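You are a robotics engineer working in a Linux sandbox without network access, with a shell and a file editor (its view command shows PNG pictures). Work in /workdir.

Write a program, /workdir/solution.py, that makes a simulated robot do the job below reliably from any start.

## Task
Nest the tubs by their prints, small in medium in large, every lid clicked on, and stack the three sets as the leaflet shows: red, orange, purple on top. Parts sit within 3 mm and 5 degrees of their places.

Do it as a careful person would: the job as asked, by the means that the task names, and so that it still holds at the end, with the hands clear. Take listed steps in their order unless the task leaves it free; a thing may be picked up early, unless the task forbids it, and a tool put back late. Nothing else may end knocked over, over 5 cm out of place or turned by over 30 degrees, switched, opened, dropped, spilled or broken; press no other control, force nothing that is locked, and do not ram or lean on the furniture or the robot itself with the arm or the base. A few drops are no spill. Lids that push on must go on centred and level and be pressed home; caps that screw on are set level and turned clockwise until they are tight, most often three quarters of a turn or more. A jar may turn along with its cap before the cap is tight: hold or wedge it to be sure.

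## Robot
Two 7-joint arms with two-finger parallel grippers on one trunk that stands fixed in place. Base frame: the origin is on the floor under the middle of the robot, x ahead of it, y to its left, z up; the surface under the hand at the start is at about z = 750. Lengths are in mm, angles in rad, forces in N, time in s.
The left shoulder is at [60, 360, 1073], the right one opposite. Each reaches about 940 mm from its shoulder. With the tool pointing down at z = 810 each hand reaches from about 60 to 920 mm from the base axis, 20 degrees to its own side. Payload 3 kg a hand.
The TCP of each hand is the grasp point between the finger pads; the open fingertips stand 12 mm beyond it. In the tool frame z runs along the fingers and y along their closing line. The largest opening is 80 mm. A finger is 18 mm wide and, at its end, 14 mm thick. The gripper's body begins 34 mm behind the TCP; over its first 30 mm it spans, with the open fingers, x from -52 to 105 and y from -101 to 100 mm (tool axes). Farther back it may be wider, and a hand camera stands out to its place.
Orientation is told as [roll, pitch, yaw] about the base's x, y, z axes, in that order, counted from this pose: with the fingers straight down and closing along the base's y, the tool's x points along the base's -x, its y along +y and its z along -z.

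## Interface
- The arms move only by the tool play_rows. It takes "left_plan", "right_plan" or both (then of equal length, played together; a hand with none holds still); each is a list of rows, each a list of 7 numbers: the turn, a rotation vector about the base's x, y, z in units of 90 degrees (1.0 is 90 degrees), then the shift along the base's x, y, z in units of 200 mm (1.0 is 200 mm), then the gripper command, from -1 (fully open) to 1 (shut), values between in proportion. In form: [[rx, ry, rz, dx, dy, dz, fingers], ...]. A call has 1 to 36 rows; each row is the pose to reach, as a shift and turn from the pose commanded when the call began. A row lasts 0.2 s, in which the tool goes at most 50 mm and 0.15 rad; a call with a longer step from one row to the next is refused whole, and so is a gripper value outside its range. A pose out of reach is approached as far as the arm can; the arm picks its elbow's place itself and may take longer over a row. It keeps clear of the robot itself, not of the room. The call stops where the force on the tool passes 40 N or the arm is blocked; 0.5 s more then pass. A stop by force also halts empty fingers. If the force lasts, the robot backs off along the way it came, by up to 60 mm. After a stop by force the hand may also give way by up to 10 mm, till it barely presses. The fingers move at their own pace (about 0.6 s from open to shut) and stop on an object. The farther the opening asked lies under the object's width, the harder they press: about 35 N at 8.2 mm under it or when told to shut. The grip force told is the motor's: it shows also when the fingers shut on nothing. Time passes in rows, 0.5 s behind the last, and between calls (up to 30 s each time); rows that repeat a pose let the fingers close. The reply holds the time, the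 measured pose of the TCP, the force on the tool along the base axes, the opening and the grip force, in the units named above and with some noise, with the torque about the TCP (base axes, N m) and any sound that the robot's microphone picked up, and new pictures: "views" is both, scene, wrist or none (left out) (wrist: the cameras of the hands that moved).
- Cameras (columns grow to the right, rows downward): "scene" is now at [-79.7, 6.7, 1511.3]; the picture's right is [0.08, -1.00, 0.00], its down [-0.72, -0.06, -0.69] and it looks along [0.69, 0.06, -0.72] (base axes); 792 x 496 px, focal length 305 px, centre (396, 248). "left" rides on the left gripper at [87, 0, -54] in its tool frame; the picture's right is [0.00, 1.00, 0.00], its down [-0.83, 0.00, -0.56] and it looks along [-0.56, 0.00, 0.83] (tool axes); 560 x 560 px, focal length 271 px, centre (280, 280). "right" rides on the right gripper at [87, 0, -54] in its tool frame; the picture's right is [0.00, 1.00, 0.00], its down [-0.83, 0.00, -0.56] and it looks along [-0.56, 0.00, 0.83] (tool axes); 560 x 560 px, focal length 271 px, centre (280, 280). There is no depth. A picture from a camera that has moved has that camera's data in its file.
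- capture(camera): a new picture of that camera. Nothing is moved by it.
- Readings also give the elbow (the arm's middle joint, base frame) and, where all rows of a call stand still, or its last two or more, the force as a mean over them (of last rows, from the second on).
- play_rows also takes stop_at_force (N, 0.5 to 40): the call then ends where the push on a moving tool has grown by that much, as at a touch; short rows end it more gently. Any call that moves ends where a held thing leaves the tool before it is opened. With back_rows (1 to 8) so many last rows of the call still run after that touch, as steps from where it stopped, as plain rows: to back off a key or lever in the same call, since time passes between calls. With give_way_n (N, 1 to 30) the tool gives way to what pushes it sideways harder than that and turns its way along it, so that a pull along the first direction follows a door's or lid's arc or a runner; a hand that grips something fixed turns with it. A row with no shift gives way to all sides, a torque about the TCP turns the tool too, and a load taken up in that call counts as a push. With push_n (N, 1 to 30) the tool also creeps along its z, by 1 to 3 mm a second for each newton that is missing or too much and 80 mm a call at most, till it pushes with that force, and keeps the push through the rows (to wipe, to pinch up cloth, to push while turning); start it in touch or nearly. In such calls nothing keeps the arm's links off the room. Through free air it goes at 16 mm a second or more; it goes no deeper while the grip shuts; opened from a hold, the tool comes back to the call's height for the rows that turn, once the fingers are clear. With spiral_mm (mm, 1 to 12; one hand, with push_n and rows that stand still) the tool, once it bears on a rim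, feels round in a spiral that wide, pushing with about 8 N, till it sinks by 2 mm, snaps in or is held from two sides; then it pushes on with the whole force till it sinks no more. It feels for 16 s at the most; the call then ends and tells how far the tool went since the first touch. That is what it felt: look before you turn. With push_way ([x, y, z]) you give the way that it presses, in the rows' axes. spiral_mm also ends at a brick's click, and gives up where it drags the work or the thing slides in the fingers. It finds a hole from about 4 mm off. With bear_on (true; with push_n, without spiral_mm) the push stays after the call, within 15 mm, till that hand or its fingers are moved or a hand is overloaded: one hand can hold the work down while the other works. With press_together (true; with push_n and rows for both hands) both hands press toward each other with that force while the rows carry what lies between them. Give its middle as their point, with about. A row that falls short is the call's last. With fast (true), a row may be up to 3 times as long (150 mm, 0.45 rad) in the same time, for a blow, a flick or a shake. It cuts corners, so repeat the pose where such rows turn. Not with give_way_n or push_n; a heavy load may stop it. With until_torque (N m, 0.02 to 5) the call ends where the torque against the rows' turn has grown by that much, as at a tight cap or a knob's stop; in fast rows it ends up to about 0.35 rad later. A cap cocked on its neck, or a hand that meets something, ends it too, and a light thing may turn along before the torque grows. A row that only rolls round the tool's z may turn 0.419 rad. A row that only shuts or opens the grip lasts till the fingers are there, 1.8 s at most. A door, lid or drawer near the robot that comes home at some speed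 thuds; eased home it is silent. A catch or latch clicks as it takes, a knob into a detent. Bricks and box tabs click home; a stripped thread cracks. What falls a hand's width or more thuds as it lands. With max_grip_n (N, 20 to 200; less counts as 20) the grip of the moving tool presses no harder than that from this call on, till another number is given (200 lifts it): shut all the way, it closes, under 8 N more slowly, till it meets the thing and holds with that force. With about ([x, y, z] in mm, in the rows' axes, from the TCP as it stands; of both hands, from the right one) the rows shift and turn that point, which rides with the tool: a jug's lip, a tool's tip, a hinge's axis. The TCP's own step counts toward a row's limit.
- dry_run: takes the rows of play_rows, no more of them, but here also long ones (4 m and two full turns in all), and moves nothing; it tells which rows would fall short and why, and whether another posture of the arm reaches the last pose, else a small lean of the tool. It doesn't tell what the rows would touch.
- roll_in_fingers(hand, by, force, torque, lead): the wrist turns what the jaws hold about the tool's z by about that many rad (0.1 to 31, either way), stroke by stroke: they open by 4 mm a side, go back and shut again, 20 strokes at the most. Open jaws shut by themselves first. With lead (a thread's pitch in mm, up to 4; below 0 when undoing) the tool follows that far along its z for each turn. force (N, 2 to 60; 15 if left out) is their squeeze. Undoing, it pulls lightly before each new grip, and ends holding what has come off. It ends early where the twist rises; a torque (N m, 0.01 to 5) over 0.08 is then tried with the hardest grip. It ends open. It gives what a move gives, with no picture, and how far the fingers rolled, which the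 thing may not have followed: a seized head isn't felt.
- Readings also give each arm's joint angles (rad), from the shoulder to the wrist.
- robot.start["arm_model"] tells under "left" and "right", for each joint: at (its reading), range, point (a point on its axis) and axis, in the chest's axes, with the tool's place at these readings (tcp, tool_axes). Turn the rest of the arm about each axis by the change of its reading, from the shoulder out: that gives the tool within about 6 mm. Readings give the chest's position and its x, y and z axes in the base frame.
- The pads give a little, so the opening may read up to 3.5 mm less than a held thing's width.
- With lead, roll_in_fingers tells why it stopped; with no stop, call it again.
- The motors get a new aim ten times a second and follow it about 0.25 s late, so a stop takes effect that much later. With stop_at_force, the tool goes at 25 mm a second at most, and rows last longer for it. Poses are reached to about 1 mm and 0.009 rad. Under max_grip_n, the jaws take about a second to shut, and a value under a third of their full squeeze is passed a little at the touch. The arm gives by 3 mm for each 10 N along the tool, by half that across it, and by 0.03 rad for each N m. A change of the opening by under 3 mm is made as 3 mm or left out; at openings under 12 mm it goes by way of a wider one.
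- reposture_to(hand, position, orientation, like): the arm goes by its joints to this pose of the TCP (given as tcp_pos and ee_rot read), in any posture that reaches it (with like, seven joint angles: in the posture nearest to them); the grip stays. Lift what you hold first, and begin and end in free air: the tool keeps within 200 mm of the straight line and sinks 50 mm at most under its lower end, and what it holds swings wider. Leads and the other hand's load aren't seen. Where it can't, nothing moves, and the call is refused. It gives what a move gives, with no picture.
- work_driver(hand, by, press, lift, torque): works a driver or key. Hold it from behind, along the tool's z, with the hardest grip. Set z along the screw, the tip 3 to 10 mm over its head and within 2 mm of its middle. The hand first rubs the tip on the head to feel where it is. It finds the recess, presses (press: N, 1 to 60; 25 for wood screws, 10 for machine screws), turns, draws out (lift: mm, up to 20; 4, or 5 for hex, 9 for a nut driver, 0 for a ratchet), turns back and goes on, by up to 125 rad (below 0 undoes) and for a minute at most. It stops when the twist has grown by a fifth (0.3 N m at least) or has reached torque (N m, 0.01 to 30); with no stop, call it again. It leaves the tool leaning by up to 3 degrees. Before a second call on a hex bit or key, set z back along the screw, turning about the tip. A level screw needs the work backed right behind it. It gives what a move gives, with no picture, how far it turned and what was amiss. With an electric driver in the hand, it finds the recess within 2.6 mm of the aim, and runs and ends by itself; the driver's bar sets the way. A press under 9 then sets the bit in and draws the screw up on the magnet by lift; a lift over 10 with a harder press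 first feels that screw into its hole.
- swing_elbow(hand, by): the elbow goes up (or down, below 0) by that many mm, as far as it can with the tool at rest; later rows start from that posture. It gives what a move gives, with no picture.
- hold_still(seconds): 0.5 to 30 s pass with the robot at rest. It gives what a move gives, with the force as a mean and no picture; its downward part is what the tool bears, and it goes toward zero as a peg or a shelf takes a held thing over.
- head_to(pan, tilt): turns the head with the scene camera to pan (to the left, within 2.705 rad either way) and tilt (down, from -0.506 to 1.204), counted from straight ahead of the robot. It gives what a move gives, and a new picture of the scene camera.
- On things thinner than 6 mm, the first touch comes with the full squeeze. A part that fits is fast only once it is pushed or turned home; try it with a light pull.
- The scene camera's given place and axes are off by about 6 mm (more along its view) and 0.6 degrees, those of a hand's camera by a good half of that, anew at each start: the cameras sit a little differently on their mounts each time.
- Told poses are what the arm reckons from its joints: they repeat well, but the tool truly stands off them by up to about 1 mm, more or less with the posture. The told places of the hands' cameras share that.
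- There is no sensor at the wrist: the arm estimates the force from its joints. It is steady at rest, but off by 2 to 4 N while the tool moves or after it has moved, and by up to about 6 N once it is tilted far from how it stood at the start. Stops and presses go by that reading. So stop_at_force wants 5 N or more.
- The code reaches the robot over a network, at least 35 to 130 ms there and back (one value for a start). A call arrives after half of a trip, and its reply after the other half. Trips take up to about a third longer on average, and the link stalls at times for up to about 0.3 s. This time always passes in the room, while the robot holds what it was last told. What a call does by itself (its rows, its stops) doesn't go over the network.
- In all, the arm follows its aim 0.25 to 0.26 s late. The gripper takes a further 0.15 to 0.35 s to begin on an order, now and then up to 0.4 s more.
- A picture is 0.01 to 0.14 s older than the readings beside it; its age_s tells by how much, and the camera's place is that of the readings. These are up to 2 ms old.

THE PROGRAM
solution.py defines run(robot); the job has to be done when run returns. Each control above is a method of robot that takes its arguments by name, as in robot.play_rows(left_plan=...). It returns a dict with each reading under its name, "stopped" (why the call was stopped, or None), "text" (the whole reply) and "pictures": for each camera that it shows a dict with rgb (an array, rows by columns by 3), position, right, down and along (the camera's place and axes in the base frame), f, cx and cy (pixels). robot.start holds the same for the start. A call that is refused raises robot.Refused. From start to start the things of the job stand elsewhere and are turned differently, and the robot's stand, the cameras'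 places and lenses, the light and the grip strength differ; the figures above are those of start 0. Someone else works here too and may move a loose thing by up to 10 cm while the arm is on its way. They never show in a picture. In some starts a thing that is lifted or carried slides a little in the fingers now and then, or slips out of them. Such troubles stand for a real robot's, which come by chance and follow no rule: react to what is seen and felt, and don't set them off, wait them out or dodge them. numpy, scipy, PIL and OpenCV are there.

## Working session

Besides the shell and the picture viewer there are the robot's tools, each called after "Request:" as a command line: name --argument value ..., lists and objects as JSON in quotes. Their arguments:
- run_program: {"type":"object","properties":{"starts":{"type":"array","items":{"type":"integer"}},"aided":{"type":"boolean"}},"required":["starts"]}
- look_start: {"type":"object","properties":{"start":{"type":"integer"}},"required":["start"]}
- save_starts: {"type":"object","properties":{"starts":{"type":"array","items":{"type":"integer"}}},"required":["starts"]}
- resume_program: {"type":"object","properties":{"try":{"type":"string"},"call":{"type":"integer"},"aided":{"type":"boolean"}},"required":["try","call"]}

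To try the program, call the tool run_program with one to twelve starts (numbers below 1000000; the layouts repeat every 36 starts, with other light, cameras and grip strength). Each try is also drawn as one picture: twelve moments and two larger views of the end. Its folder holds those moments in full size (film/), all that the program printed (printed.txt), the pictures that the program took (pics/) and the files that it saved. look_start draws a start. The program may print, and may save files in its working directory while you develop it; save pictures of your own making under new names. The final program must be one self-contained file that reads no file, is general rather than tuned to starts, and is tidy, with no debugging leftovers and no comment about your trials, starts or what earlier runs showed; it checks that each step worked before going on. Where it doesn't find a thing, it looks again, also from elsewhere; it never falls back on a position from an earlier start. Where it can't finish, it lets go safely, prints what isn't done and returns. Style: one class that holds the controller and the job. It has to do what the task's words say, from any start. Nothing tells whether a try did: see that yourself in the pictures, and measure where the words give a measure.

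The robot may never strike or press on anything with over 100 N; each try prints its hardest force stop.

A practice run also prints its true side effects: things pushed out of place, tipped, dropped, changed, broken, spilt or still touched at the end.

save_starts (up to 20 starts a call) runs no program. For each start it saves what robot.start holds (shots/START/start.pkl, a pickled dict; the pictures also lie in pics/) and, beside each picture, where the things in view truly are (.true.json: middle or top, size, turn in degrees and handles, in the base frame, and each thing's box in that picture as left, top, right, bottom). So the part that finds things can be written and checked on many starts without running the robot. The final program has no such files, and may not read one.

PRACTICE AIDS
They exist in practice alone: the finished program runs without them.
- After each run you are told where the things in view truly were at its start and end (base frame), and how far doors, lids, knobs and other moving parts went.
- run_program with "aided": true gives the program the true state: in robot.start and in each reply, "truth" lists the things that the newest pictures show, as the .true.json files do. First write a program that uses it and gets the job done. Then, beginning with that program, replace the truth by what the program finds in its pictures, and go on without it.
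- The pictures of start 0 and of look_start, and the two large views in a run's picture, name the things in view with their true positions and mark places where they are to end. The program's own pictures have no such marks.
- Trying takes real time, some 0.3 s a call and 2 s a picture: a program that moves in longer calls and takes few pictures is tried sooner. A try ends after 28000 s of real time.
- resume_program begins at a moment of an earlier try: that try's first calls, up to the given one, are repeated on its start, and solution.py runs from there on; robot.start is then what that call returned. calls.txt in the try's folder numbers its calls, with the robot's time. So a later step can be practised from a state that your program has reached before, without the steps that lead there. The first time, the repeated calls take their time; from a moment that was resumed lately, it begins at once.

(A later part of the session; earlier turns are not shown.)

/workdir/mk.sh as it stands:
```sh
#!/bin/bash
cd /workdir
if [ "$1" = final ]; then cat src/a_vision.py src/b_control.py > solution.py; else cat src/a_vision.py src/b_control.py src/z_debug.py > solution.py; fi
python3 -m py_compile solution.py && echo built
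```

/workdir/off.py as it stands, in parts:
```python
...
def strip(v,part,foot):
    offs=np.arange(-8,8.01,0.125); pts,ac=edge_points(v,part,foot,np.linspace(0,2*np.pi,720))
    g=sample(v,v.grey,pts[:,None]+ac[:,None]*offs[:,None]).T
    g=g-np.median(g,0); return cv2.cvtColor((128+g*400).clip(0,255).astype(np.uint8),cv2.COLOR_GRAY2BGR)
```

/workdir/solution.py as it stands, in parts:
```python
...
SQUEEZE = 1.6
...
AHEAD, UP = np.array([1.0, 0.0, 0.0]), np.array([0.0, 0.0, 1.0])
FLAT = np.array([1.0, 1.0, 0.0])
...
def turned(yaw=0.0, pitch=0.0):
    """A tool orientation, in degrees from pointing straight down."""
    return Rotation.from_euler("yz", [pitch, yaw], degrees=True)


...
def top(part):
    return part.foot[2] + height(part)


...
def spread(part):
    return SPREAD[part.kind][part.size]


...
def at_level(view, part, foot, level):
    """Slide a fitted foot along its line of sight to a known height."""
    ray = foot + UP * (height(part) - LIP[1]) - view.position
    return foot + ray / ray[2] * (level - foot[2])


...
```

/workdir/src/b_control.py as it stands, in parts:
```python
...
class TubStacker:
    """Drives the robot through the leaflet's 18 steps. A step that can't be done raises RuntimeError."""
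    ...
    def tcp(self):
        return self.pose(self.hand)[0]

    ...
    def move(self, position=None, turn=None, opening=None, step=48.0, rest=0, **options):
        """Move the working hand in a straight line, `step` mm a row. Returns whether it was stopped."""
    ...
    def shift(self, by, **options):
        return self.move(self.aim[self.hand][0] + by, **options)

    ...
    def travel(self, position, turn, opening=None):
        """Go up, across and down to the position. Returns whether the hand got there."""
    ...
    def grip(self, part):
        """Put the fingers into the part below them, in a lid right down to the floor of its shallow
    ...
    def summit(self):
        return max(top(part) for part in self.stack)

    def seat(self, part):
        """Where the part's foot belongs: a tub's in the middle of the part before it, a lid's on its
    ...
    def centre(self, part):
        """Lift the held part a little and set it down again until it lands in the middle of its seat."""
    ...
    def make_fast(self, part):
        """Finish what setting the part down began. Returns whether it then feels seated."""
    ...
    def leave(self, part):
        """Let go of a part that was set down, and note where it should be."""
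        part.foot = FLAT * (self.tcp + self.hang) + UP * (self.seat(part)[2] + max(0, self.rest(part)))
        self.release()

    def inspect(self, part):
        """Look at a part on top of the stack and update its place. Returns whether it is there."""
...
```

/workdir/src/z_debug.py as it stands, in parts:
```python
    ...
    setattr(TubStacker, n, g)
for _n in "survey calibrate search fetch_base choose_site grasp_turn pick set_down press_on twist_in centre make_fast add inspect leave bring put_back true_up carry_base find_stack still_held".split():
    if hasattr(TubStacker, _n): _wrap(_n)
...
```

```bash
cd /workdir && awk '/^add small purple lid/{p=1} p' runs/023_start13/log.txt | grep -v "capture\|=> \|^find_stack\|^grasp\|^still\|^true_up\|^inspect" | sed -e 's/q\[[^]]*\]//' -e 's/TRUTH rLt\(([^)]*)\).* pLt/TRUTH rLt\1 pLt/' | cut -c1-190 | sed -n '18,260p'
```

```text
     fit large purple tub from [405.41  72.72 882.79] -> [405.08  72.49 882.59] 1.0 ('TRUE', [405.0, 73.0], [883.0, 951.0], 0)
     fit medium purple tub from [403.91  72.01 885.59] -> [403.98  71.94 885.59] 0.99 ('TRUE', [404.0, 72.0], [886.0, 942.0], 0)
     fit small purple tub from [403.63  71.31 888.59] -> [403.42  71.3  888.59] 1.0 ('TRUE', [404.0, 72.0], [889.0, 933.0], 0)
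  #324 t=703 r [402.4, 70.4, 1184.7] [0.0, -0.004, -0.002] F[2.8, 0.4, 0.4] w31.3 0.0   
       TRUTH rLt(405,73,784|68 t0 y-141) pLt(405,73,917|68 t0 y-36) pMt(404,72,914|56 t0 y-88) pSt(404,72,911|44 t0 y1) pSl(403,70,1172|10 t1 y-89)
  #325 t=704 r [402.6, 70.8, 980.0] [0.002, 0.0, -0.002] F[2.2, -0.4, 0.2] w31.3 0.1   
       TRUTH rLt(405,73,784|68 t0 y-141) pLt(405,73,917|68 t0 y-36) pMt(404,72,914|56 t0 y-88) pSt(404,72,911|44 t0 y1) pSl(403,71,967|10 t0 y-89)
       TRUTH rLt(405,73,784|68 t0 y-141) pLt(405,73,917|68 t0 y-36) pMt(404,72,914|56 t0 y-88) pSt(404,72,911|44 t0 y1) pSl(404,71,967|10 t0 y-89)
     fit small purple lid from [402.6  70.8 962.7] -> [402.74  71.31 962.76] 1.0 ('TRUE', [404.0, 71.0], [962.0, 972.0], 0)
     hang [  0.14   0.51 -17.24]
set_down small purple lid
  #327 t=706 r [403.2, 70.3, 951.6] [0.0, -0.002, 0.0] F[0.8, 0.2, 1.5] w31.3 0.1   
       TRUTH rLt(405,73,784|68 t0 y-141) pLt(405,73,917|68 t0 y-36) pMt(404,72,914|56 t0 y-88) pSt(404,72,911|44 t0 y1) pSl(404,70,939|10 t0 y-89)
  #328 t=708 r [403.4, 71.0, 946.7] [0.0, 0.0, 0.0] F[-0.2, 0.5, 2.1] w31.3 0.1   stopped in row 8 (right hand): the force on the tool changed by as muc
       TRUTH rLt(406,73,784|68 t0 y-141) pLt(405,73,917|68 t0 y-36) pMt(404,73,914|56 t0 y-88) pSt(404,71,911|44 t0 y1) pSl(404,71,934|10 t0 y-89)
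     landed [0.12 0.22 4.07]
make_fast small purple lid
press_on small purple lid
  #329 t=709 r [403.5, 71.2, 946.5] [0.0, -0.002, 0.0] F[-0.3, 0.2, 4.6] w31.3 0.0   
       TRUTH rLt(406,73,784|68 t0 y-141) pLt(406,73,917|68 t0 y-36) pMt(405,73,914|57 t0 y-88) pSt(404,72,910|45 t0 y1) pSl(404,71,934|10 t0 y-89)
  #330 t=710 r [403.7, 70.7, 946.1] [0.004, -0.004, 0.0] F[0.0, 1.4, 8.3] w31.3 0.0   
       TRUTH rLt(406,73,784|68 t0 y-141) pLt(406,73,917|68 t0 y-36) pMt(405,73,913|56 t0 y-88) pSt(405,71,910|44 t0 y1) pSl(404,71,934|10 t0 y-89)
  #331 t=712 r [403.1, 70.9, 943.4] [0.002, -0.002, 0.0] F[0.5, 0.7, 8.9] w31.1 0.1   
       TRUTH rLt(406,73,784|68 t0 y-141) pLt(406,73,917|68 t0 y-36) pMt(405,73,913|56 t0 y-88) pSt(404,71,910|44 t0 y1) pSl(404,71,931|10 t0 y-89)
  #332 t=713 r [403.0, 71.3, 943.1] [0.002, -0.004, 0.0] F[0.9, 0.5, 12.3] w31.3 0.0   
       TRUTH rLt(406,73,784|68 t0 y-141) pLt(405,73,917|69 t0 y-36) pMt(404,73,913|56 t0 y-88) pSt(404,71,910|44 t0 y1) pSl(404,71,931|10 t0 y-89)
  #333 t=714 r [403.4, 71.1, 943.0] [0.004, -0.005, 0.0] F[1.0, 1.3, 13.7] w31.3 0.0   
       TRUTH rLt(406,73,784|68 t0 y-141) pLt(406,73,917|69 t0 y-36) pMt(405,73,913|56 t0 y-88) pSt(404,71,910|44 t0 y1) pSl(404,71,930|9 t0 y-89)
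  #334 t=715 r [403.8, 71.4, 941.7] [0.004, -0.005, 0.0] F[0.3, 0.7, 16.5] w31.3 0.1    heard: snap
       TRUTH rLt(406,73,784|68 t0 y-141) pLt(406,73,916|69 t0 y-36) pMt(405,73,913|56 t0 y-88) pSt(404,71,910|44 t0 y1) pSl(404,71,929|10 t0 y-89)
  #335 t=716 r [403.3, 70.7, 942.5] [0.002, -0.002, 0.0] F[1.2, 1.5, 4.1] w31.3 0.1   
       TRUTH rLt(406,73,784|68 t0 y-141) pLt(406,73,917|68 t0 y-36) pMt(405,73,914|57 t0 y-88) pSt(404,71,910|45 t0 y1) pSl(404,71,930|10 t0 y-89)
centre small purple lid
  #336 t=717 r [403.1, 70.5, 947.3] [0.0, -0.002, 0.0] F[2.6, 1.7, -0.5] w31.3 0.0   
       TRUTH rLt(406,73,784|68 t0 y-141) pLt(406,73,917|68 t0 y-36) pMt(405,73,914|56 t0 y-88) pSt(403,70,915|44 t0 y1) pSl(403,70,935|10 t0 y-89)
  #337 t=718 r [403.0, 70.5, 947.3] [0.0, -0.002, 0.0] F[2.4, 1.7, -0.4] w31.3 0.0   
set_down small purple lid
  #338 t=720 r [404.0, 71.2, 942.9] [0.0, -0.002, 0.0] F[1.7, 2.0, 2.2] w31.3 0.1   stopped in row 8 (right hand): the force on the tool changed by as muc
       TRUTH rLt(406,73,784|68 t0 y-141) pLt(406,73,917|68 t0 y-36) pMt(405,73,914|56 t0 y-88) pSt(404,71,911|44 t0 y1) pSl(404,71,930|10 t0 y-89)
     landed [ 0.16 -0.23  0.27]
     landed [ 0.16 -0.23  0.27]
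leave small purple lid
  #339 t=720 r [404.1, 71.3, 944.0] [0.0, -0.002, 0.0] F[2.1, 2.3, 0.1] w31.3 0.1   
       TRUTH rLt(406,73,784|68 t0 y-141) pLt(406,73,917|68 t0 y-36) pMt(405,73,914|56 t0 y-88) pSt(404,71,911|44 t0 y1) pSl(404,71,931|10 t0 y-89)
  #340 t=722 r [404.1, 71.3, 944.0] [0.0, -0.002, 0.0] F[2.1, 2.2, 0.3] w25.2 0.1   
       TRUTH rLt(406,73,784|68 t0 y-141) pLt(406,73,917|68 t0 y-36) pMt(405,73,914|56 t0 y-88) pSt(404,71,911|44 t0 y1) pSl(404,71,930|9 t0 y-89)
  #341 t=723 r [403.9, 71.1, 966.3] [0.002, -0.002, 0.0] F[2.0, -0.8, -1.4] w25.2 0.0   
  #342 t=724 r [403.5, 70.8, 1069.9] [0.0, -0.002, 0.0] F[2.1, 1.0, 0.8] w25.2 0.1   
  #343 t=725 r [459.1, 72.4, 1090.4] [0.0, 0.002, 0.0] F[2.3, 0.4, 0.5] w25.2 0.1   
     fit large purple tub from [405.08  72.49 882.59] -> [405.48  72.86 883.17] 1.0 ('TRUE', [406.0, 73.0], [883.0, 951.0], 0)
     fit medium purple tub from [404.39  72.31 886.17] -> [404.76  73.09 886.17] 1.0 ('TRUE', [405.0, 73.0], [886.0, 942.0], 0)
     fit small purple lid from [404.54  72.08 926.24] -> [404.14  71.1  926.01] 1.0 ('TRUE', [404.0, 71.0], [926.0, 935.0], 0)
SUM small purple lid right seen rest 0.3 clicked to seat [-0.61 -1.99  0.  ] to base [-2.8 -2.3] base z 751.0 t 725.0
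  #345 t=727 r [403.7, 70.9, 1090.1] [0.0, -0.002, 0.0] F[3.3, 1.3, 1.0] w16.2 0.0   
  #346 t=728 r [404.2, 70.8, 976.3] [0.002, -0.002, 0.0] F[0.2, -0.5, 1.2] w16.2 0.0   
  #347 t=730 r [404.0, 70.8, 948.6] [0.0, -0.002, 0.0] F[1.8, -0.6, -0.1] w16.2 0.0   
  #348 t=732 r [404.2, 71.0, 943.0] [0.0, 0.0, 0.0] F[1.7, 0.2, 0.6] w16.2 0.1   stopped in row 8 (right hand): the force on the tool changed by as muc
       TRUTH rLt(406,73,784|68 t0 y-141) pLt(406,73,917|68 t0 y-36) pMt(405,73,914|56 t0 y-88) pSt(404,72,911|44 t0 y1) pSl(404,71,930|10 t0 y-89)
  #349 t=733 r [404.2, 70.9, 943.1] [0.0, 0.0, 0.0] F[1.7, 0.1, -0.7] w31.3 0.1   
       TRUTH rLt(406,73,784|68 t0 y-141) pLt(406,73,917|68 t0 y-36) pMt(405,74,914|56 t0 y-88) pSt(404,71,911|44 t0 y1) pSl(404,71,930|9 t0 y-89)
centre small purple lid
  #350 t=734 r [404.2, 71.0, 948.6] [0.002, -0.002, 0.0] F[1.5, -0.8, -0.9] w31.3 0.0   
       TRUTH rLt(406,73,784|68 t0 y-141) pLt(406,73,917|68 t0 y-36) pMt(405,74,914|56 t0 y-88) pSt(404,71,916|44 t0 y1) pSl(404,71,936|10 t0 y-89)
  #351 t=735 r [404.6, 73.6, 948.3] [0.0, 0.0, 0.0] F[0.9, -0.7, -0.5] w31.3 0.1   
       TRUTH rLt(406,73,784|68 t0 y-141) pLt(406,73,917|68 t0 y-36) pMt(405,74,914|56 t0 y-88) pSt(405,74,916|44 t0 y1) pSl(405,74,936|10 t0 y-89)
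set_down small purple lid
  #352 t=737 r [404.5, 73.4, 942.8] [0.0, 0.0, 0.0] F[1.7, -1.1, 2.2] w31.1 0.0   stopped in row 7 (right hand): the force on the tool changed by as muc
       TRUTH rLt(406,73,784|68 t0 y-141) pLt(406,73,917|68 t0 y-36) pMt(405,74,914|56 t0 y-88) pSt(405,74,911|44 t0 y1) pSl(405,74,930|9 t0 y-89)
     landed [-0.26  0.31 -0.3 ]
make_fast small purple lid
     landed [-0.26  0.31 -0.3 ]
leave small purple lid
  #353 t=738 r [404.5, 73.5, 943.7] [0.0, 0.0, 0.0] F[1.8, -1.0, 0.1] w31.3 0.0   
       TRUTH rLt(406,73,784|68 t0 y-141) pLt(406,73,917|68 t0 y-36) pMt(405,74,914|56 t0 y-88) pSt(405,73,912|45 t0 y1) pSl(405,73,931|10 t0 y-89)
  #354 t=739 r [404.5, 73.5, 943.7] [0.0, 0.0, 0.0] F[1.7, -1.0, 0.3] w25.2 0.2   
       TRUTH rLt(406,73,784|68 t0 y-141) pLt(406,73,917|68 t0 y-36) pMt(405,74,914|56 t0 y-88) pSt(404,73,911|44 t0 y1) pSl(404,73,930|9 t0 y-88)
  #355 t=740 r [404.6, 73.0, 966.7] [0.002, -0.002, 0.0] F[1.5, -0.1, 0.9] w25.2 0.1   
  #356 t=741 r [405.0, 73.0, 1069.8] [0.0, -0.002, 0.0] F[0.3, 1.0, -1.4] w25.2 0.0   
  #357 t=742 r [460.0, 72.5, 1090.9] [0.0, 0.002, 0.0] F[0.8, -0.3, 0.3] w25.2 0.0   
     fit large purple tub from [405.48  72.86 883.17] -> [405.8   72.94 882.88] 1.0 ('TRUE', [406.0, 73.0], [883.0, 951.0], 0)
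     fit medium purple tub from [405.08  73.17 885.88] -> [405.18  73.36 885.88] 1.0 ('TRUE', [405.0, 74.0], [886.0, 942.0], 0)
     fit small purple lid from [404.82  73.47 925.68] -> [404.44  73.28 925.67] 1.0 ('TRUE', [404.0, 73.0], [926.0, 935.0], 0)
SUM small purple lid right seen rest -0.3 clicked to seat [-0.74 -0.08  0.  ] to base [-2.83 -0.2 ] base z 750.7 t 742.4
add medium purple lid
pick medium purple lid
  #359 t=746 r [615.0, -250.6, 1091.2] [0.0, -0.002, -1.573] F[1.0, 3.3, 0.9] w40.1 0.1   
  #360 t=748 r [615.0, -250.6, 871.5] [0.001, -0.003, -1.567] F[1.8, 1.3, 0.3] w40.1 0.1   
     fit medium purple lid from [ 615.  -250.   752.5] -> [ 614.   -253.44  755.7 ] 1.0 ('TRUE', [614.0, -254.0], [755.0, 764.0], 0)
  #362 t=749 r [613.5, -254.9, 810.3] [0.001, -0.001, -1.567] F[1.2, -0.5, 0.5] w40.1 0.0   
  #363 t=750 r [614.4, -253.6, 787.1] [0.002, -0.001, -1.569] F[1.1, -0.4, -0.3] w40.1 0.0   
     fit medium purple lid from [ 614.   -253.44  755.7 ] -> [ 614.28 -253.31  755.7 ] 0.73 ('TRUE', [614.0, -254.0], [755.0, 764.0], 0)
  #365 t=752 r [613.6, -253.9, 778.4] [0.0, -0.003, -1.569] F[1.5, -0.4, 0.2] w40.1 0.0   
  #366 t=754 r [614.0, -253.6, 772.4] [0.002, -0.001, -1.569] F[1.9, -1.0, 0.5] w40.1 0.0   stopped in row 9 (right hand): the force on the tool changed by as muc
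  #367 t=755 r [614.0, -253.6, 772.4] [0.002, -0.001, -1.569] F[1.9, -0.9, -0.1] w55.3 0.0   
  #368 t=756 r [613.6, -253.9, 799.6] [0.0, -0.004, -1.567] F[2.0, -0.3, 0.6] w55.3 0.1   
     fit medium purple lid from [ 613.6 -253.9  782.3] -> [ 614.34 -253.65  782.69] 0.85 ('TRUE', [613.0, -255.0], [782.0, 792.0], 0)
     hang [  0.74   0.25 -16.91]
bring medium purple lid
  #370 t=759 r [614.1, -253.0, 1068.8] [0.0, -0.003, -1.569] F[1.6, -0.3, 0.2] w55.3 0.1   
  #371 t=762 r [485.7, 73.5, 1185.0] [0.0, 0.004, 0.002] F[1.4, 0.6, -0.3] w55.3 0.1   
     fit large purple tub from [405.8   72.94 882.88] -> [405.75  72.62 882.27] 1.0 ('TRUE', [406.0, 73.0], [883.0, 951.0], 0)
     fit medium purple tub from [405.13  73.04 885.27] -> [405.17  72.98 885.27] 1.0 ('TRUE', [405.0, 74.0], [886.0, 942.0], 0)
  #373 t=763 r [404.7, 72.9, 1184.6] [0.002, 0.002, -0.004] F[1.3, 1.2, -0.2] w55.3 0.0   
       TRUTH rLt(406,73,784|68 t0 y-141) pLt(406,73,917|68 t0 y-36) pMt(405,74,914|56 t0 y-88) pSt(404,73,911|44 t0 y1) pSl(404,73,930|9 t0 y-88) pMl(405,73,1172|10 t0 y1)
  #374 t=765 r [405.6, 73.1, 978.5] [0.002, 0.003, -0.004] F[1.1, 0.0, -0.8] w55.3 0.0   
       TRUTH rLt(406,73,784|68 t0 y-141) pLt(406,73,917|68 t0 y-36) pMt(405,74,914|56 t0 y-88) pSt(404,73,911|44 t0 y1) pSl(404,73,930|9 t0 y-88) pMl(406,73,966|10 t0 y1)
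     fit medium purple lid from [405.6  73.1 961.2] -> [406.13  73.64 960.56] 0.82 ('TRUE', [406.0, 73.0], [961.0, 971.0], 0)
     hang [  0.53   0.54 -17.94]
set_down medium purple lid
  #376 t=766 r [405.1, 72.9, 960.7] [0.002, 0.003, -0.004] F[0.7, 2.6, 0.9] w55.3 0.2   
       TRUTH rLt(406,73,784|68 t0 y-141) pLt(406,73,917|68 t0 y-36) pMt(405,74,914|56 t0 y-88) pSt(404,73,911|44 t0 y1) pSl(404,73,930|9 t0 y-88) pMl(406,73,948|10 t0 y1)
  #377 t=768 r [405.2, 72.5, 955.8] [0.002, 0.003, -0.004] F[1.2, 0.9, 0.7] w55.3 0.1   stopped in row 7 (right hand): the force on the tool changed by as muc
       TRUTH rLt(406,73,784|68 t0 y-141) pLt(406,73,917|68 t0 y-36) pMt(405,73,914|56 t0 y-88) pSt(405,73,911|44 t0 y1) pSl(405,73,930|9 t0 y-88) pMl(406,72,943|10 t0 y1)
     landed [0.57 0.05 3.79]
make_fast medium purple lid
press_on medium purple lid
  #378 t=769 r [405.3, 72.7, 955.6] [0.002, 0.002, -0.004] F[0.9, 0.4, 3.8] w55.3 0.1   
       TRUTH rLt(406,73,784|68 t0 y-141) pLt(406,73,917|68 t0 y-36) pMt(405,73,914|57 t0 y-88) pSt(405,73,911|45 t0 y1) pSl(405,73,930|10 t0 y-88) pMl(406,73,943|10 t0 y1)
  #379 t=770 r [405.4, 73.0, 955.4] [0.002, 0.002, -0.004] F[0.9, 0.1, 7.2] w55.3 0.0   
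       TRUTH rLt(406,73,784|68 t0 y-141) pLt(406,73,917|68 t0 y-36) pMt(406,74,913|56 t0 y-88) pSt(405,73,910|44 t0 y1) pSl(405,73,930|10 t0 y-88) pMl(406,73,943|10 t0 y1)
  #380 t=771 r [404.9, 72.9, 952.8] [0.003, 0.0, -0.004] F[0.8, 0.1, 5.5] w55.1 0.1   
       TRUTH rLt(406,73,784|68 t0 y-141) pLt(406,73,917|69 t0 y-36) pMt(406,73,913|57 t0 y-88) pSt(405,73,910|45 t0 y1) pSl(405,73,930|10 t0 y-88) pMl(405,73,940|10 t0 y1)
  #381 t=772 r [405.0, 72.7, 952.5] [0.006, 0.0, -0.003] F[0.9, 1.2, 8.8] w55.3 0.1   
       TRUTH rLt(406,73,784|68 t0 y-141) pLt(406,73,917|69 t0 y-36) pMt(406,72,913|57 t0 y-88) pSt(405,73,910|44 t0 y1) pSl(405,73,930|10 t0 y-88) pMl(405,73,940|10 t0 y1)
  #382 t=774 r [405.6, 72.6, 952.3] [0.006, -0.002, -0.003] F[0.0, 0.4, 12.9] w55.3 0.1   
       TRUTH rLt(406,73,784|68 t0 y-141) pLt(406,73,916|69 t0 y-36) pMt(406,73,913|56 t0 y-88) pSt(405,73,910|44 t0 y1) pSl(405,73,930|10 t0 y-88) pMl(406,73,940|10 t0 y1)
  #383 t=775 r [405.8, 72.9, 952.2] [0.006, -0.002, -0.003] F[0.0, 0.4, 14.7] w55.3 0.0   
  #384 t=776 r [405.9, 73.1, 951.1] [0.006, -0.002, -0.003] F[-0.2, -0.7, 17.3] w55.3 0.0    heard: snap
       TRUTH rLt(406,74,784|68 t0 y-141) pLt(406,74,916|69 t0 y-36) pMt(406,73,913|56 t0 y-88) pSt(405,73,910|44 t0 y1) pSl(405,73,930|10 t0 y-88) pMl(406,73,939|10 t0 y1)
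  #385 t=777 r [404.1, 72.5, 952.0] [0.002, 0.002, -0.003] F[1.1, 0.3, 1.2] w55.3 0.0   
       TRUTH rLt(406,74,784|68 t0 y-141) pLt(406,74,917|68 t0 y-36) pMt(404,73,914|57 t0 y-88) pSt(404,73,911|45 t0 y1) pSl(403,73,930|10 t0 y-88) pMl(404,72,939|10 t0 y1)
centre medium purple lid
  #386 t=778 r [405.0, 72.7, 957.2] [0.002, 0.003, -0.003] F[-0.9, 0.4, -1.8] w55.3 0.0   
       TRUTH rLt(406,74,784|68 t0 y-141) pLt(406,73,917|68 t0 y-36) pMt(405,73,919|56 t0 y-88) pSt(404,73,916|44 t0 y1) pSl(404,73,935|9 t0 y-88) pMl(405,73,944|9 t0 y1)
  #387 t=779 r [404.9, 72.7, 957.2] [0.002, 0.003, -0.003] F[-0.9, 0.4, -1.8] w55.3 0.1   
       TRUTH rLt(406,74,784|68 t0 y-141) pLt(406,73,917|68 t0 y-36) pMt(405,73,919|56 t0 y-88) pSt(404,73,916|44 t0 y1) pSl(404,73,935|9 t0 y-88) pMl(405,73,944|10 t0 y1)
set_down medium purple lid
  #388 t=781 r [405.2, 72.3, 952.3] [0.002, 0.003, -0.003] F[0.5, 0.7, 1.3] w55.3 0.1   stopped in row 7 (right hand): the force on the tool changed by as muc
       TRUTH rLt(406,74,784|68 t0 y-141) pLt(406,74,917|68 t0 y-36) pMt(405,72,914|56 t0 y-88) pSt(404,73,911|44 t0 y1) pSl(404,73,930|9 t0 y-88) pMl(405,72,939|10 t0 y1)
     landed [-0.01  0.22  0.29]
     landed [-0.01  0.22  0.29]
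leave medium purple lid
  #389 t=782 r [405.1, 72.0, 953.1] [0.002, 0.003, -0.003] F[0.6, 0.5, 0.5] w55.3 0.1   
       TRUTH rLt(406,74,784|68 t0 y-141) pLt(406,74,917|68 t0 y-36) pMt(405,72,915|56 t0 y-88) pSt(404,72,912|44 t0 y1) pSl(404,72,931|9 t0 y-88) pMl(405,72,940|10 t0 y1)
  #390 t=783 r [405.1, 72.0, 953.0] [0.002, 0.003, -0.003] F[0.7, 0.6, 0.9] w49.3 0.1   
       TRUTH rLt(406,74,784|68 t0 y-141) pLt(406,74,917|68 t0 y-36) pMt(405,72,914|56 t0 y-88) pSt(404,72,911|44 t0 y1) pSl(404,72,930|9 t0 y-89) pMl(405,72,939|9 t0 y1)
  #391 t=784 r [405.1, 71.8, 975.1] [0.002, 0.003, -0.003] F[2.0, 1.8, 0.4] w49.3 0.0   
  #392 t=785 r [404.8, 72.1, 1069.8] [0.002, 0.003, -0.002] F[1.6, 1.7, 0.6] w49.3 0.0   
  #393 t=787 r [459.2, 72.4, 1090.0] [0.002, 0.003, -0.003] F[2.1, 2.2, 0.8] w49.3 0.1   
     fit large purple tub from [405.75  72.62 882.27] -> [405.48  73.16 882.9 ] 1.0 ('TRUE', [406.0, 74.0], [883.0, 951.0], 0)
     fit medium purple lid from [405.47  73.38 935.  ] -> [404.57  71.53 933.51] 0.99 ('TRUE', [405.0, 72.0], [935.0, 944.0], 0)
SUM medium purple lid right seen rest 0.3 clicked to seat [-1.11 -1.64  0.  ] to base [-2.58 -2.18] base z 750.7 t 786.8
  #395 t=788 r [403.0, 70.9, 1089.6] [-0.007, -0.002, -0.002] F[2.2, 1.3, -0.5] w40.3 0.0   
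  #396 t=789 r [403.1, 71.6, 976.0] [-0.005, -0.004, -0.002] F[1.0, -1.0, 1.1] w40.3 0.1   
  #397 t=790 r [403.3, 71.3, 958.0] [-0.005, -0.004, -0.002] F[2.7, -0.8, -0.2] w40.3 0.1   
  #398 t=792 r [403.3, 72.1, 952.2] [-0.005, -0.004, -0.002] F[3.3, -0.4, 1.9] w40.3 0.1   stopped in row 7 (right hand): the force on the tool changed by as muc
  #399 t=794 r [403.5, 71.1, 952.3] [-0.003, -0.002, -0.002] F[3.4, -0.4, 1.5] w55.4 0.0   
       TRUTH rLt(405,73,784|68 t0 y-141) pLt(405,73,917|68 t0 y-36) pMt(404,71,914|56 t0 y-87) pSt(403,75,911|44 t0 y1) pSl(403,75,930|9 t0 y-88) pMl(404,71,939|9 t0 y2)
centre medium purple lid
  #400 t=795 r [403.4, 71.0, 957.3] [-0.005, -0.002, -0.002] F[3.7, 0.0, -1.0] w55.4 0.0   
       TRUTH rLt(405,73,784|68 t0 y-141) pLt(405,73,917|68 t0 y-36) pMt(404,71,919|56 t0 y-87) pSt(403,75,916|44 t0 y1) pSl(403,75,935|9 t0 y-88) pMl(404,71,944|9 t0 y2)
  #401 t=796 r [405.3, 72.7, 957.3] [-0.005, -0.004, -0.002] F[2.5, -0.5, -1.7] w55.4 0.1   
       TRUTH rLt(405,73,784|68 t0 y-141) pLt(405,73,917|68 t0 y-36) pMt(406,72,919|56 t0 y-87) pSt(405,76,916|44 t0 y1) pSl(405,76,935|9 t0 y-88) pMl(406,72,944|9 t0 y2)
set_down medium purple lid
  #402 t=798 r [406.1, 72.7, 952.1] [-0.003, -0.004, -0.002] F[3.3, -0.3, 1.1] w55.4 0.1   stopped in row 7 (right hand): the force on the tool changed by as muc
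       TRUTH rLt(405,73,784|68 t0 y-141) pLt(406,73,917|68 t0 y-36) pMt(406,73,914|56 t0 y-87) pSt(406,77,911|44 t0 y1) pSl(406,77,930|9 t0 y-88) pMl(406,73,939|9 t0 y2)
     landed [ 0.62 -0.46 -0.2 ]
  #403 t=798 r [406.1, 72.9, 957.7] [-0.003, -0.004, -0.002] F[2.0, -0.4, -0.4] w55.4 0.1   
       TRUTH rLt(405,73,784|68 t0 y-141) pLt(405,73,917|68 t0 y-36) pMt(406,73,919|56 t0 y-87) pSt(406,77,916|44 t0 y1) pSl(406,77,936|10 t0 y-88) pMl(406,73,945|10 t0 y2)
  #404 t=799 r [405.0, 73.8, 957.6] [-0.005, -0.004, -0.002] F[1.6, -0.1, -1.1] w55.4 0.0   
       TRUTH rLt(405,73,784|68 t0 y-141) pLt(405,73,917|68 t0 y-36) pMt(405,74,919|56 t0 y-87) pSt(405,78,916|44 t0 y1) pSl(405,78,936|9 t0 y-88) pMl(405,74,945|9 t0 y2)
set_down medium purple lid
  #405 t=802 r [405.1, 73.3, 952.1] [-0.005, -0.004, -0.002] F[0.9, 0.7, 2.7] w55.4 0.0   stopped in row 7 (right hand): the force on the tool changed by as muc
       TRUTH rLt(406,73,784|68 t0 y-141) pLt(406,73,917|68 t0 y-36) pMt(405,73,914|56 t0 y-87) pSt(405,77,911|44 t0 y1) pSl(405,77,930|9 t0 y-88) pMl(405,73,939|9 t0 y2)
     landed [-0.38  0.14 -0.2 ]
make_fast medium purple lid
     landed [-0.38  0.14 -0.2 ]
leave medium purple lid
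  #406 t=802 r [404.9, 73.0, 952.9] [-0.005, -0.004, -0.002] F[0.8, 1.4, 0.7] w55.4 0.1   
       TRUTH rLt(406,73,784|68 t0 y-141) pLt(406,73,917|68 t0 y-36) pMt(405,73,914|57 t0 y-87) pSt(405,77,911|45 t0 y1) pSl(405,77,931|10 t0 y-88) pMl(405,73,940|10 t0 y2)
  #407 t=804 r [405.0, 73.1, 953.8] [-0.003, -0.004, -0.002] F[0.4, 0.7, 1.2] w49.5 0.0   
       TRUTH rLt(406,73,784|68 t0 y-141) pLt(405,73,917|68 t0 y-36) pMt(404,73,914|56 t0 y-83) pSt(404,77,911|44 t0 y2) pSl(404,77,930|10 t0 y-87) pMl(404,73,939|10 t0 y7)
  #408 t=805 r [405.0, 73.1, 975.2] [-0.003, -0.004, -0.002] F[-0.2, 0.4, -0.2] w49.5 0.1   
  #409 t=806 r [406.2, 73.3, 1069.5] [-0.005, -0.002, -0.002] F[1.3, -1.1, 0.4] w49.5 0.2   
  #410 t=808 r [461.6, 73.0, 1091.4] [0.003, 0.005, 0.0] F[1.0, -0.5, 0.7] w49.5 0.0   
     fit large purple tub from [405.48  73.16 882.9 ] -> [405.4   72.76 882.96] 1.0 ('TRUE', [405.0, 73.0], [883.0, 951.0], 0)
     fit medium purple lid from [405.02  72.91 934.76] -> [403.69  73.25 933.52] 1.0 ('TRUE', [404.0, 73.0], [934.0, 944.0], 0)
SUM medium purple lid right seen rest -0.2 clicked to seat [-1.89  0.46  0.  ] to base [-3.35 -0.08] base z 750.8 t 808.1
  #412 t=810 r [403.7, 72.7, 1091.2] [0.003, 0.005, 0.0] F[1.0, 1.1, -1.1] w40.5 0.2   
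  #413 t=811 r [403.6, 73.4, 975.9] [0.003, 0.005, 0.0] F[1.5, -0.8, 0.8] w40.5 0.1   
  #414 t=812 r [403.7, 73.2, 958.0] [0.003, 0.005, 0.0] F[0.3, 0.2, 0.4] w40.5 0.0   
  #415 t=814 r [404.0, 73.0, 951.8] [0.002, 0.005, 0.0] F[1.7, -0.1, 1.6] w40.5 0.1   stopped in row 8 (right hand): the force on the tool changed by as muc
       TRUTH rLt(406,73,784|68 t0 y-141) pLt(406,73,917|68 t0 y-36) pMt(404,74,914|56 t0 y-83) pSt(404,77,911|44 t0 y2) pSl(404,77,930|9 t0 y-87) pMl(404,74,939|9 t0 y7)
  #416 t=816 r [403.9, 73.0, 951.9] [0.002, 0.005, 0.0] F[1.7, 0.1, 0.6] w54.7 0.0   
       TRUTH rLt(406,73,784|68 t0 y-141) pLt(406,73,917|68 t0 y-36) pMt(404,73,914|56 t0 y-83) pSt(404,77,911|44 t0 y2) pSl(404,77,930|9 t0 y-87) pMl(404,73,939|9 t0 y7)
centre medium purple lid
  #417 t=817 r [404.1, 73.1, 957.4] [0.002, 0.005, 0.0] F[2.5, 1.1, -1.7] w54.7 0.2   
       TRUTH rLt(406,73,784|68 t0 y-141) pLt(406,73,917|68 t0 y-36) pMt(404,73,919|56 t0 y-83) pSt(404,77,916|44 t0 y2) pSl(404,77,936|10 t0 y-87) pMl(404,73,945|10 t0 y7)
  #418 t=818 r [405.0, 73.2, 957.3] [0.002, 0.005, 0.0] F[2.0, 0.8, -1.4] w54.7 0.1   
       TRUTH rLt(406,73,784|68 t0 y-141) pLt(406,73,917|68 t0 y-36) pMt(405,73,919|56 t0 y-83) pSt(405,77,916|44 t0 y2) pSl(405,77,936|10 t0 y-87) pMl(405,73,945|10 t0 y7)
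set_down medium purple lid
  #419 t=820 r [405.3, 72.8, 952.1] [0.002, 0.005, 0.0] F[1.8, -0.1, 0.3] w54.7 0.1   stopped in row 7 (right hand): the force on the tool changed by as muc
       TRUTH rLt(406,73,784|68 t0 y-141) pLt(406,73,917|68 t0 y-36) pMt(405,73,914|56 t0 y-83) pSt(405,77,911|44 t0 y2) pSl(406,77,930|9 t0 y-87) pMl(405,73,939|9 t0 y7)
     landed [-0.1   0.04  0.2 ]
make_fast medium purple lid
     landed [-0.1   0.04  0.2 ]
leave medium purple lid
  #420 t=820 r [405.2, 72.8, 952.9] [0.002, 0.005, 0.0] F[2.2, 0.1, -0.7] w54.7 0.0   
       TRUTH rLt(406,73,784|68 t0 y-141) pLt(406,73,917|68 t0 y-36) pMt(405,73,914|57 t0 y-83) pSt(405,77,911|44 t0 y2) pSl(405,77,931|10 t0 y-87) pMl(405,73,940|10 t0 y7)
  #421 t=822 r [405.3, 72.8, 954.1] [0.002, 0.005, 0.0] F[2.1, 0.4, -0.2] w48.8 0.0   
       TRUTH rLt(406,73,784|68 t0 y-141) pLt(406,73,917|68 t0 y-36) pMt(405,74,914|56 t0 y-83) pSt(405,78,911|44 t0 y2) pSl(405,78,930|9 t0 y-87) pMl(405,74,939|9 t0 y7)
  #422 t=823 r [405.1, 72.5, 975.5] [0.002, 0.005, 0.0] F[3.3, 0.1, 0.7] w48.8 0.0   
  #423 t=824 r [404.8, 72.2, 1069.5] [0.002, 0.005, 0.0] F[1.6, -0.1, 0.9] w48.8 0.1   
  #424 t=825 r [460.3, 72.6, 1090.8] [0.002, -0.004, 0.002] F[0.2, 2.6, 1.2] w48.8 0.0   
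     fit large purple tub from [405.4   72.76 882.96] -> [405.41  72.48 883.19] 1.0 ('TRUE', [406.0, 73.0], [883.0, 951.0], 0)
     fit medium purple lid from [405.31  72.51 935.19] -> [404.84  73.16 933.85] 1.0 ('TRUE', [405.0, 74.0], [935.0, 944.0], 0)
SUM medium purple lid right seen rest 0.2 clicked to seat [-0.75  0.66  0.  ] to base [-2.21  0.11] base z 751.0 t 824.8
add large purple lid
pick large purple lid
  #426 t=827 r [529.0, -120.2, 1089.7] [0.002, -0.004, 0.002] F[1.1, 2.1, -0.5] w60.9 0.0   
  #427 t=830 r [528.4, -120.8, 871.6] [0.002, -0.004, 0.002] F[1.3, 1.2, -0.3] w60.9 0.0   
     fit large purple lid from [ 528.  -121.   752.5] -> [ 524.29 -120.08  754.87] 1.0 ('TRUE', [524.0, -120.0], [755.0, 764.0], 0)
  #429 t=831 r [525.1, -120.5, 809.3] [0.002, -0.004, 0.0] F[0.3, 0.0, 1.1] w60.9 0.1   
  #430 t=832 r [524.5, -120.1, 785.6] [0.002, -0.004, 0.0] F[1.6, 0.3, 1.2] w60.9 0.0   
     fit large purple lid from [ 524.29 -120.08  754.87] -> [ 524.29 -120.21  754.87] 1.0 ('TRUE', [524.0, -120.0], [755.0, 764.0], 0)
  #432 t=833 r [524.0, -120.4, 778.1] [0.002, -0.004, 0.002] F[1.2, 0.4, 0.8] w60.9 0.0   
  #433 t=835 r [524.0, -120.4, 772.4] [0.002, -0.004, 0.002] F[1.2, 0.7, 0.5] w60.7 0.1   stopped in row 6 (right hand): the force on the tool changed by as muc
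  #434 t=836 r [524.5, -120.3, 772.5] [0.002, -0.004, 0.002] F[2.0, 0.7, 0.5] w75.1 0.2   
  #435 t=838 r [524.6, -119.9, 800.0] [0.002, -0.004, 0.0] F[1.3, -1.1, -0.6] w75.1 0.1   
     fit large purple lid from [ 524.6 -119.9  782.7] -> [ 523.98 -119.91  782.91] 1.0 ('TRUE', [524.0, -120.0], [783.0, 792.0], 0)
     hang [ -0.62  -0.01 -17.09]
bring large purple lid
  #437 t=840 r [524.2, -120.3, 1069.8] [0.002, -0.005, 0.002] F[0.8, 1.4, 1.0] w75.1 0.2   
  #438 t=841 r [486.2, 72.7, 1186.1] [-0.005, 0.002, -0.002] F[1.6, 0.5, 1.4] w75.1 0.0   
     fit large purple tub from [405.41  72.48 883.19] -> [405.54  72.74 882.6 ] 1.0 ('TRUE', [406.0, 73.0], [883.0, 951.0], 0)
  #440 t=843 r [406.3, 72.8, 1186.4] [-0.002, 0.002, 0.0] F[1.7, 1.8, -2.3] w75.1 0.1   
       TRUTH rLt(406,73,784|68 t0 y-141) pLt(406,73,917|68 t0 y-36) pMt(405,74,914|56 t0 y-83) pSt(405,78,911|44 t0 y2) pSl(405,78,930|9 t0 y-87) pMl(405,74,939|9 t0 y7) pLl(406,73,1174|11 t
  #441 t=844 r [406.7, 73.7, 979.6] [-0.002, 0.002, 0.0] F[0.7, 0.6, 1.6] w75.1 0.0   
       TRUTH rLt(406,73,784|68 t0 y-141) pLt(406,73,917|68 t0 y-36) pMt(405,74,914|56 t0 y-83) pSt(405,78,911|44 t0 y2) pSl(405,78,930|9 t0 y-87) pMl(405,74,939|9 t0 y7) pLl(406,74,967|10 t0
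     fit large purple lid from [406.7  73.7 962.3] -> [406.12  74.01 961.67] 0.98 ('TRUE', [406.0, 74.0], [962.0, 972.0], 0)
     hang [ -0.58   0.31 -17.93]
set_down large purple lid
  #443 t=846 r [406.2, 72.4, 969.8] [-0.002, 0.002, 0.0] F[1.2, 1.1, 1.6] w75.1 0.0   
```

```bash
cd /workdir && cat > rel.py <<'EOF'
import re,sys
last={}; call=''; step=''
for l in open(sys.argv[1]+'/log.txt'):
    if l.startswith('  #'): call=l.split()[0]
    elif re.match(r'^(add|press_on|centre|leave|twist_in|set_down|reset|grip)',l): step=l.strip()
    if 'TRUTH' not in l: continue
    P={m[0]:tuple(map(int,m[1:])) for m in re.findall(r'(\w{3})\((-?\d+),(-?\d+),(-?\d+)\|(\d+) t(\d+)',l)}
    for c in 'rop':
        if all(c+k in P for k in ('Lt','Mt','St')) and abs(P[c+'St'][2]-P[c+'Mt'][2])<5 and (c+'Ml' in P or c=='p'):
            S,M,L=(P[c+k] for k in ('St','Mt','Lt')); B=P['rLt']
            r=((S[0]-M[0],S[1]-M[1]),(M[0]-L[0],M[1]-L[1]),(L[0]-B[0],L[1]-B[1]))
            if c not in last or max(abs(a-b) for a,b in zip(r[0],last[c][0]))>=int(sys.argv[2]):
                print(call,c,'S-M',r[0],'M-L',r[1],'L-B',r[2],'|',step); last[c]=r
            last[c+'end']=r,P[c+'Lt']
for c in 'rop': print(c,'end',last.get(c+'end'))
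EOF
python3 rel.py runs/023_start13 2
```

```text
#152 o S-M (-1, 0) M-L (0, 0) L-B (0, 0) | add medium orange lid
#304 p S-M (0, 0) M-L (-1, -1) L-B (0, 0) | set_down small purple tub
#328 p S-M (0, -2) M-L (-1, 0) L-B (-1, 0) | set_down small purple lid
#336 p S-M (-2, -3) M-L (-1, 0) L-B (0, 0) | centre small purple lid
#348 p S-M (-1, -1) M-L (-1, 0) L-B (0, 0) | leave small purple lid
#349 p S-M (-1, -3) M-L (-1, 1) L-B (0, 0) | leave small purple lid
#351 p S-M (0, 0) M-L (-1, 1) L-B (0, 0) | centre small purple lid
#399 p S-M (-1, 4) M-L (-1, -2) L-B (0, 0) | leave medium purple lid
#446 p S-M (1, 4) M-L (-1, 1) L-B (0, 0) | press_on large purple lid
r end None
o end (((-1, 0), (0, 1), (0, 0)), (406, 72, 850, 68, 0))
p end (((0, 4), (-1, 1), (0, 0)), (406, 72, 917, 69, 1))
```

```bash
cd /workdir && sed -n '/# -* picking/,$p' src/b_control.py
```

```text
    # ------------------------------------------------------------ picking

    def grip(self, part):
        """Put the fingers into the part below them, in a lid right down to the floor of its shallow
        recess, and spread them. Returns whether they went in."""
        grasp = part.foot + UP * grip_height(part)
        if part.kind == "tub":
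            inside = not self.lower_to(grasp)
        else:
            inside = not self.lower_to(grasp + UP * 6) and self.lower_to(grasp - UP * 6, step=1.4, force=5)
        if not inside:
            return False
        self.move(opening=spread(part) + SQUEEZE, rest=2)
        self.held, self.hang = part, UP * (part.foot[2] - self.tcp[2])
        return True

    def release(self):
        """Let go and draw the fingers out. A lid is first eased up, or the fingertips would drag it."""
        part, self.held = self.held, None
        if part.kind == "lid":
            self.shift(UP * 1.6)
        self.move(opening=spread(part) - (5 if part.kind == "lid" else 10), rest=1)
        self.shift(UP * 22, step=8)

    def pick(self, part):
        """Pick up a loose part, wherever it is by now."""
        for _ in range(6):
            self.use_nearer_hand(part)
            self.untwist()
            self.travel(part.foot * FLAT + UP * (top(part) + 110), self.grasp_turn(part), spread(part) - 14)
            if self.measure_loose(part):
                self.move(part.foot * FLAT + UP * (top(part) + 45))
                self.lower_to(part.foot * FLAT + UP * (top(part) + 22))
                foot, support = fit_part(self.look(), part, part.foot, depth=0)
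                if support > 0.5 and distance(foot, part.foot) < 2 and self.grip(part):
                    self.grip_view = self.look() if part.kind == "tub" else None
                    if not self.shift(UP * 28, step=10) and self.still_held():
                        return
                    self.put_back()
            self.search(part)
        raise RuntimeError(f"can't pick up the {name(part)}")

    def put_back(self):
        """Set the held part down where it came from."""
        grasp = self.held.foot + UP * grip_height(self.held)
        if distance(self.tcp, grasp) > 20:
            self.travel(grasp * FLAT + UP * (HIGH + 20), self.grasp_turn(self.held))
            self.move(grasp + UP * 80)
        self.lower_to(grasp)
        self.release()

    # ------------------------------------------------------------ placing

    def member(self, kind, size, colour):
        return next(part for part in self.steps if name(part) == name(new_part(kind, size, colour)))

    def outer(self, part):
        """The widest part on top of the stack when this one is added."""
        if (part.kind, part.size) == ("tub", "large"):
            return self.stack[-1]
        return self.member("tub", "large", part.colour)

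    def summit(self):
        return max(top(part) for part in self.stack)

    def seat(self, part):
        """Where the part's foot belongs: a tub's in the middle of the part before it, a lid's on its
        tub. An inner lid, once it is on, is what its tub is centred by."""
        tub = self.member("tub", part.size, part.colour)
        below = self.steps[self.steps.index(tub) - 1]
        if part is tub:
            return below.foot + UP * (LID_FLOOR if below.kind == "lid" else TUB_FLOOR)
        middle = below if part.clicked and part.size != "large" else tub
        return FLAT * middle.foot + UP * (top(tub) - LID_SKIRT)

    def rest(self, part):
        """How far the held part is above its seat."""
        return (self.tcp + self.hang - self.seat(part))[2]

    def set_down(self, part):
        """Lower the held part until something bears it. Returns whether that is at or near its seat."""
        goal = self.seat(part) - self.hang
        touched = self.rest(part) > 12 and self.lower_to(goal + UP * 9)
        touched = touched or self.lower_to(goal - UP * 5, step=1.4, force=6)
        return touched and self.rest(part) < 10

    def bear_down(self, spot, unloaded, force):
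        """Push down on the spot, a little harder each time, up to that force or a lid's click."""
        for _ in range(14):
            if self.snapped or self.load - unloaded > force:
                return
            if self.shift(0.5 * FLAT * (spot - self.tcp) - UP * 2.0, step=1.0):
                return

    def ease_off(self, spot):
        self.move(spot * FLAT + UP * (self.tcp[2] + 0.5), step=4)

    def press_on(self, lid):
        """Press the held lid home."""
        spot = self.tcp
        self.bear_down(spot, self.load, 30)
        self.ease_off(spot)
        lid.clicked = self.snapped or self.rest(lid) < 1.2

    def twist_in(self):
        """Work the held tub's foot down into a lid's recess, which it fits tightly."""
        spot, unloaded = self.tcp, self.load
        for yaw in (8, -8, 8, -8, 8, 0):
            self.bear_down(spot, unloaded, 11)
            self.move(turn=turned(yaw))
        self.ease_off(spot)

    def centre(self, part):
        """Lift the held part a little and set it down again until it lands in the middle of its seat."""
        for tolerance in (0.5, 0.7, 0.9, 1.2):
            self.shift(UP * 6, step=3)
            self.move((self.seat(part) - self.hang) * FLAT + UP * self.aim[self.hand][0][2], step=3)
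            if not self.set_down(part):
                return False
            if distance(self.tcp + self.hang, self.seat(part)) < tolerance:
                break
        return True

    def make_fast(self, part):
        """Finish what setting the part down began. Returns whether it then feels seated."""
        self.snapped = False
        if part.kind == "lid" and not part.clicked:
            self.press_on(part)
            if part.clicked and part.size != "large":
                self.centre(part)
        elif part.kind == "tub" and part.size == "large" and self.rest(part) < 6:
            self.twist_in()
        return self.rest(part) < 2.5 and (part.kind == "tub" or part.clicked)

    def bring(self, part):
        """Carry the held part to the stack and seat it. Returns whether that worked."""
        for _ in range(4):
            self.find_stack(self.outer(part), self.summit())
            self.travel(self.seat(part) * FLAT + UP * (self.summit() + 12 + grip_height(part)), turned())
            if not self.still_held():
                break
            if self.set_down(part) and (self.make_fast(part) or part.clicked or part.kind == "tub"):
                return True
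            self.shift(UP * 15, step=4)
        return False

    def leave(self, part):
        """Let go of a part that was set down, and note where it should be."""
        part.foot = FLAT * (self.tcp + self.hang) + UP * (self.seat(part)[2] + max(0, self.rest(part)))
        self.release()

    def inspect(self, part):
        """Look at a part on top of the stack and update its place. Returns whether it is there."""
        outer, summit = self.outer(part), max(self.summit(), top(part))
        before = outer.foot
        covers = (part.kind, part.size) == ("lid", "large")
        view = self.view_stack(part.foot, summit) if covers else self.find_stack(outer, summit)
        foot, support = fit_part(view, part, part.foot + outer.foot - before, reach=12, depth=6)
        if support < 0.6:
            return False
        level = self.seat(part)[2]
        part.foot = at_level(view, part, foot, level) if foot[2] < level + 2.5 else foot
        return True

    def true_up(self, part):
        """Check a part just set on the stack, and grip and set it again until it sits right.
        Returns False if it isn't on the stack at all."""
        for tolerance in (0.9, 1.1, 1.4, 1.7, 2.0):
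            if not self.inspect(part):
                return False
            seat = self.seat(part)
            tolerance = max(tolerance, 3.0 if part.size == "large" else 1.6 if part.kind == "tub" else 0.0)
            if (part.kind == "tub" or part.clicked) and np.linalg.norm(part.foot - seat) < tolerance:
                return True
            self.travel(part.foot * FLAT + UP * (max(self.summit(), top(part)) + 25), turned(), spread(part) - 14)
            if self.grip(part):
                if self.centre(part):
                    self.make_fast(part)
                self.leave(part)
        raise RuntimeError(f"can't seat the {name(part)}")

    def add(self, part):
        """One step of the leaflet."""
        for _ in range(4):
            self.pick(part)
            origin = part.foot
            if self.bring(part):
                self.leave(part)
            else:
                self.put_back()
                part.foot = self.seat(part)
            if self.true_up(part):
                self.loose.remove(part)
                self.stack.append(part)
                return
            part.foot, part.clicked = origin, False
            self.search(part)
        raise RuntimeError(f"can't place the {name(part)}")

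    # ------------------------------------------------------------ the job

    def start_stack(self, base):
        self.fetch_base(base)
        for hand in sorted(SIDES, key=lambda hand: hand != self.hand):
            self.use(hand)
            self.calibrate(base)
        base.foot = base.foot * FLAT + UP * TABLE
        self.loose.remove(base)
        self.stack.append(base)

    def run(self):
        try:
            self.survey()
            self.start_stack(self.steps[0])
            for part in self.steps[1:]:
                self.add(part)
        except (RuntimeError, self.robot.Refused) as error:
            print(f"Stopped: {error}. Not in place:", ", ".join(name(part) for part in self.steps[len(self.stack):]))
            if self.held:
                self.put_back()
        else:
            print("All three sets are nested, closed and stacked.")
        self.park()


def run(robot):
    TubStacker(robot).run()
```

```bash
cd /workdir && python3 - <<'EOF'
s=open('src/b_control.py').read()
s=s.replace('''        if not inside:
            return False
        self.move(opening=spread(part) + SQUEEZE, rest=2)
''','''        if not inside:
            return False
        if part.clicked:
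            self.ease_up(0.8)
        self.move(opening=spread(part) + SQUEEZE, rest=2)
''')
s=s.replace('''    def release(self):
        """Let go and draw the fingers out. A lid is first eased up, or the fingertips would drag it."""
        part, self.held = self.held, None
        if part.kind == "lid":
            self.shift(UP * 1.6)
''','''    def ease_up(self, by):
        """Rise by at least that much: fingertips that move while they bear on a lid drag it along."""
        level = self.tcp[2] + by
        for step in (by + 0.6, 0.6, 0.6, 0.6):
            self.shift(UP * step, rest=2)
            if self.tcp[2] >= level:
                return

    def release(self):
        """Let go and draw the fingers out."""
        part, self.held = self.held, None
        if part.kind == "lid":
            self.ease_up(1.2)
''')
s=s.replace('''        middle = below if part.clicked and part.size != "large" else tub
''','''        middle = tub if not part.clicked else part if part.size == "large" else below
''')
s=s.replace('''        level = self.seat(part)[2]
        part.foot = at_level(view, part, foot, level) if foot[2] < level + 2.5 else foot
        return True
''','''        level = self.seat(part)[2]
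        if foot[2] < level + 2.5:
            part.foot = at_level(view, part, foot, level)
        else:
            part.foot, part.clicked = foot, False
        return True

    def set_again(self, part):
        """Grip a part on top of the stack and seat it once more."""
        self.travel(part.foot * FLAT + UP * (max(self.summit(), top(part)) + 25), turned(), spread(part) - 8)
        if self.grip(part):
            if self.centre(part):
                self.make_fast(part)
            self.leave(part)
''')
s=s.replace('''            seat = self.seat(part)
            tolerance = max(tolerance, 3.0 if part.size == "large" else 1.6 if part.kind == "tub" else 0.0)
            if (part.kind == "tub" or part.clicked) and np.linalg.norm(part.foot - seat) < tolerance:
                return True
            self.travel(part.foot * FLAT + UP * (max(self.summit(), top(part)) + 25), turned(), spread(part) - 14)
            if self.grip(part):
                if self.centre(part):
                    self.make_fast(part)
                self.leave(part)
''','''            error = np.linalg.norm(part.foot - self.seat(part))
            if error < max(tolerance, 1.6) if part.kind == "tub" else error < tolerance and part.clicked:
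                return True
            self.set_again(part)
''')
s=s.replace("for tolerance in (0.9, 1.1, 1.4, 1.7, 2.0):","for tolerance in (1.0, 1.1, 1.4, 1.7, 2.0, 2.5):")
open('src/b_control.py','w').write(s)
s=open('src/z_debug.py').read()
s=s.replace("set_down press_on twist_in","set_down set_again press_on twist_in")
open('src/z_debug.py','w').write(s)
EOF
cat > src/x_stress.py <<'EOF'

_tu = TubStacker.true_up
def _stress(self, part):
    ok = _tu(self, part)
    if ok and part.kind == "lid" and part.size == "medium":
        rng = np.random.default_rng(len(self.stack))
        for _ in range(4):
            part.foot = part.foot + FLAT * rng.normal(0, 0.6, 3)
            self.set_again(part); self.inspect(part)
        ok = _tu(self, part)
    return ok
TubStacker.true_up = _stress
EOF
./mk.sh && cat src/x_stress.py >> solution.py && python3 -m py_compile solution.py
```

```text
built
```

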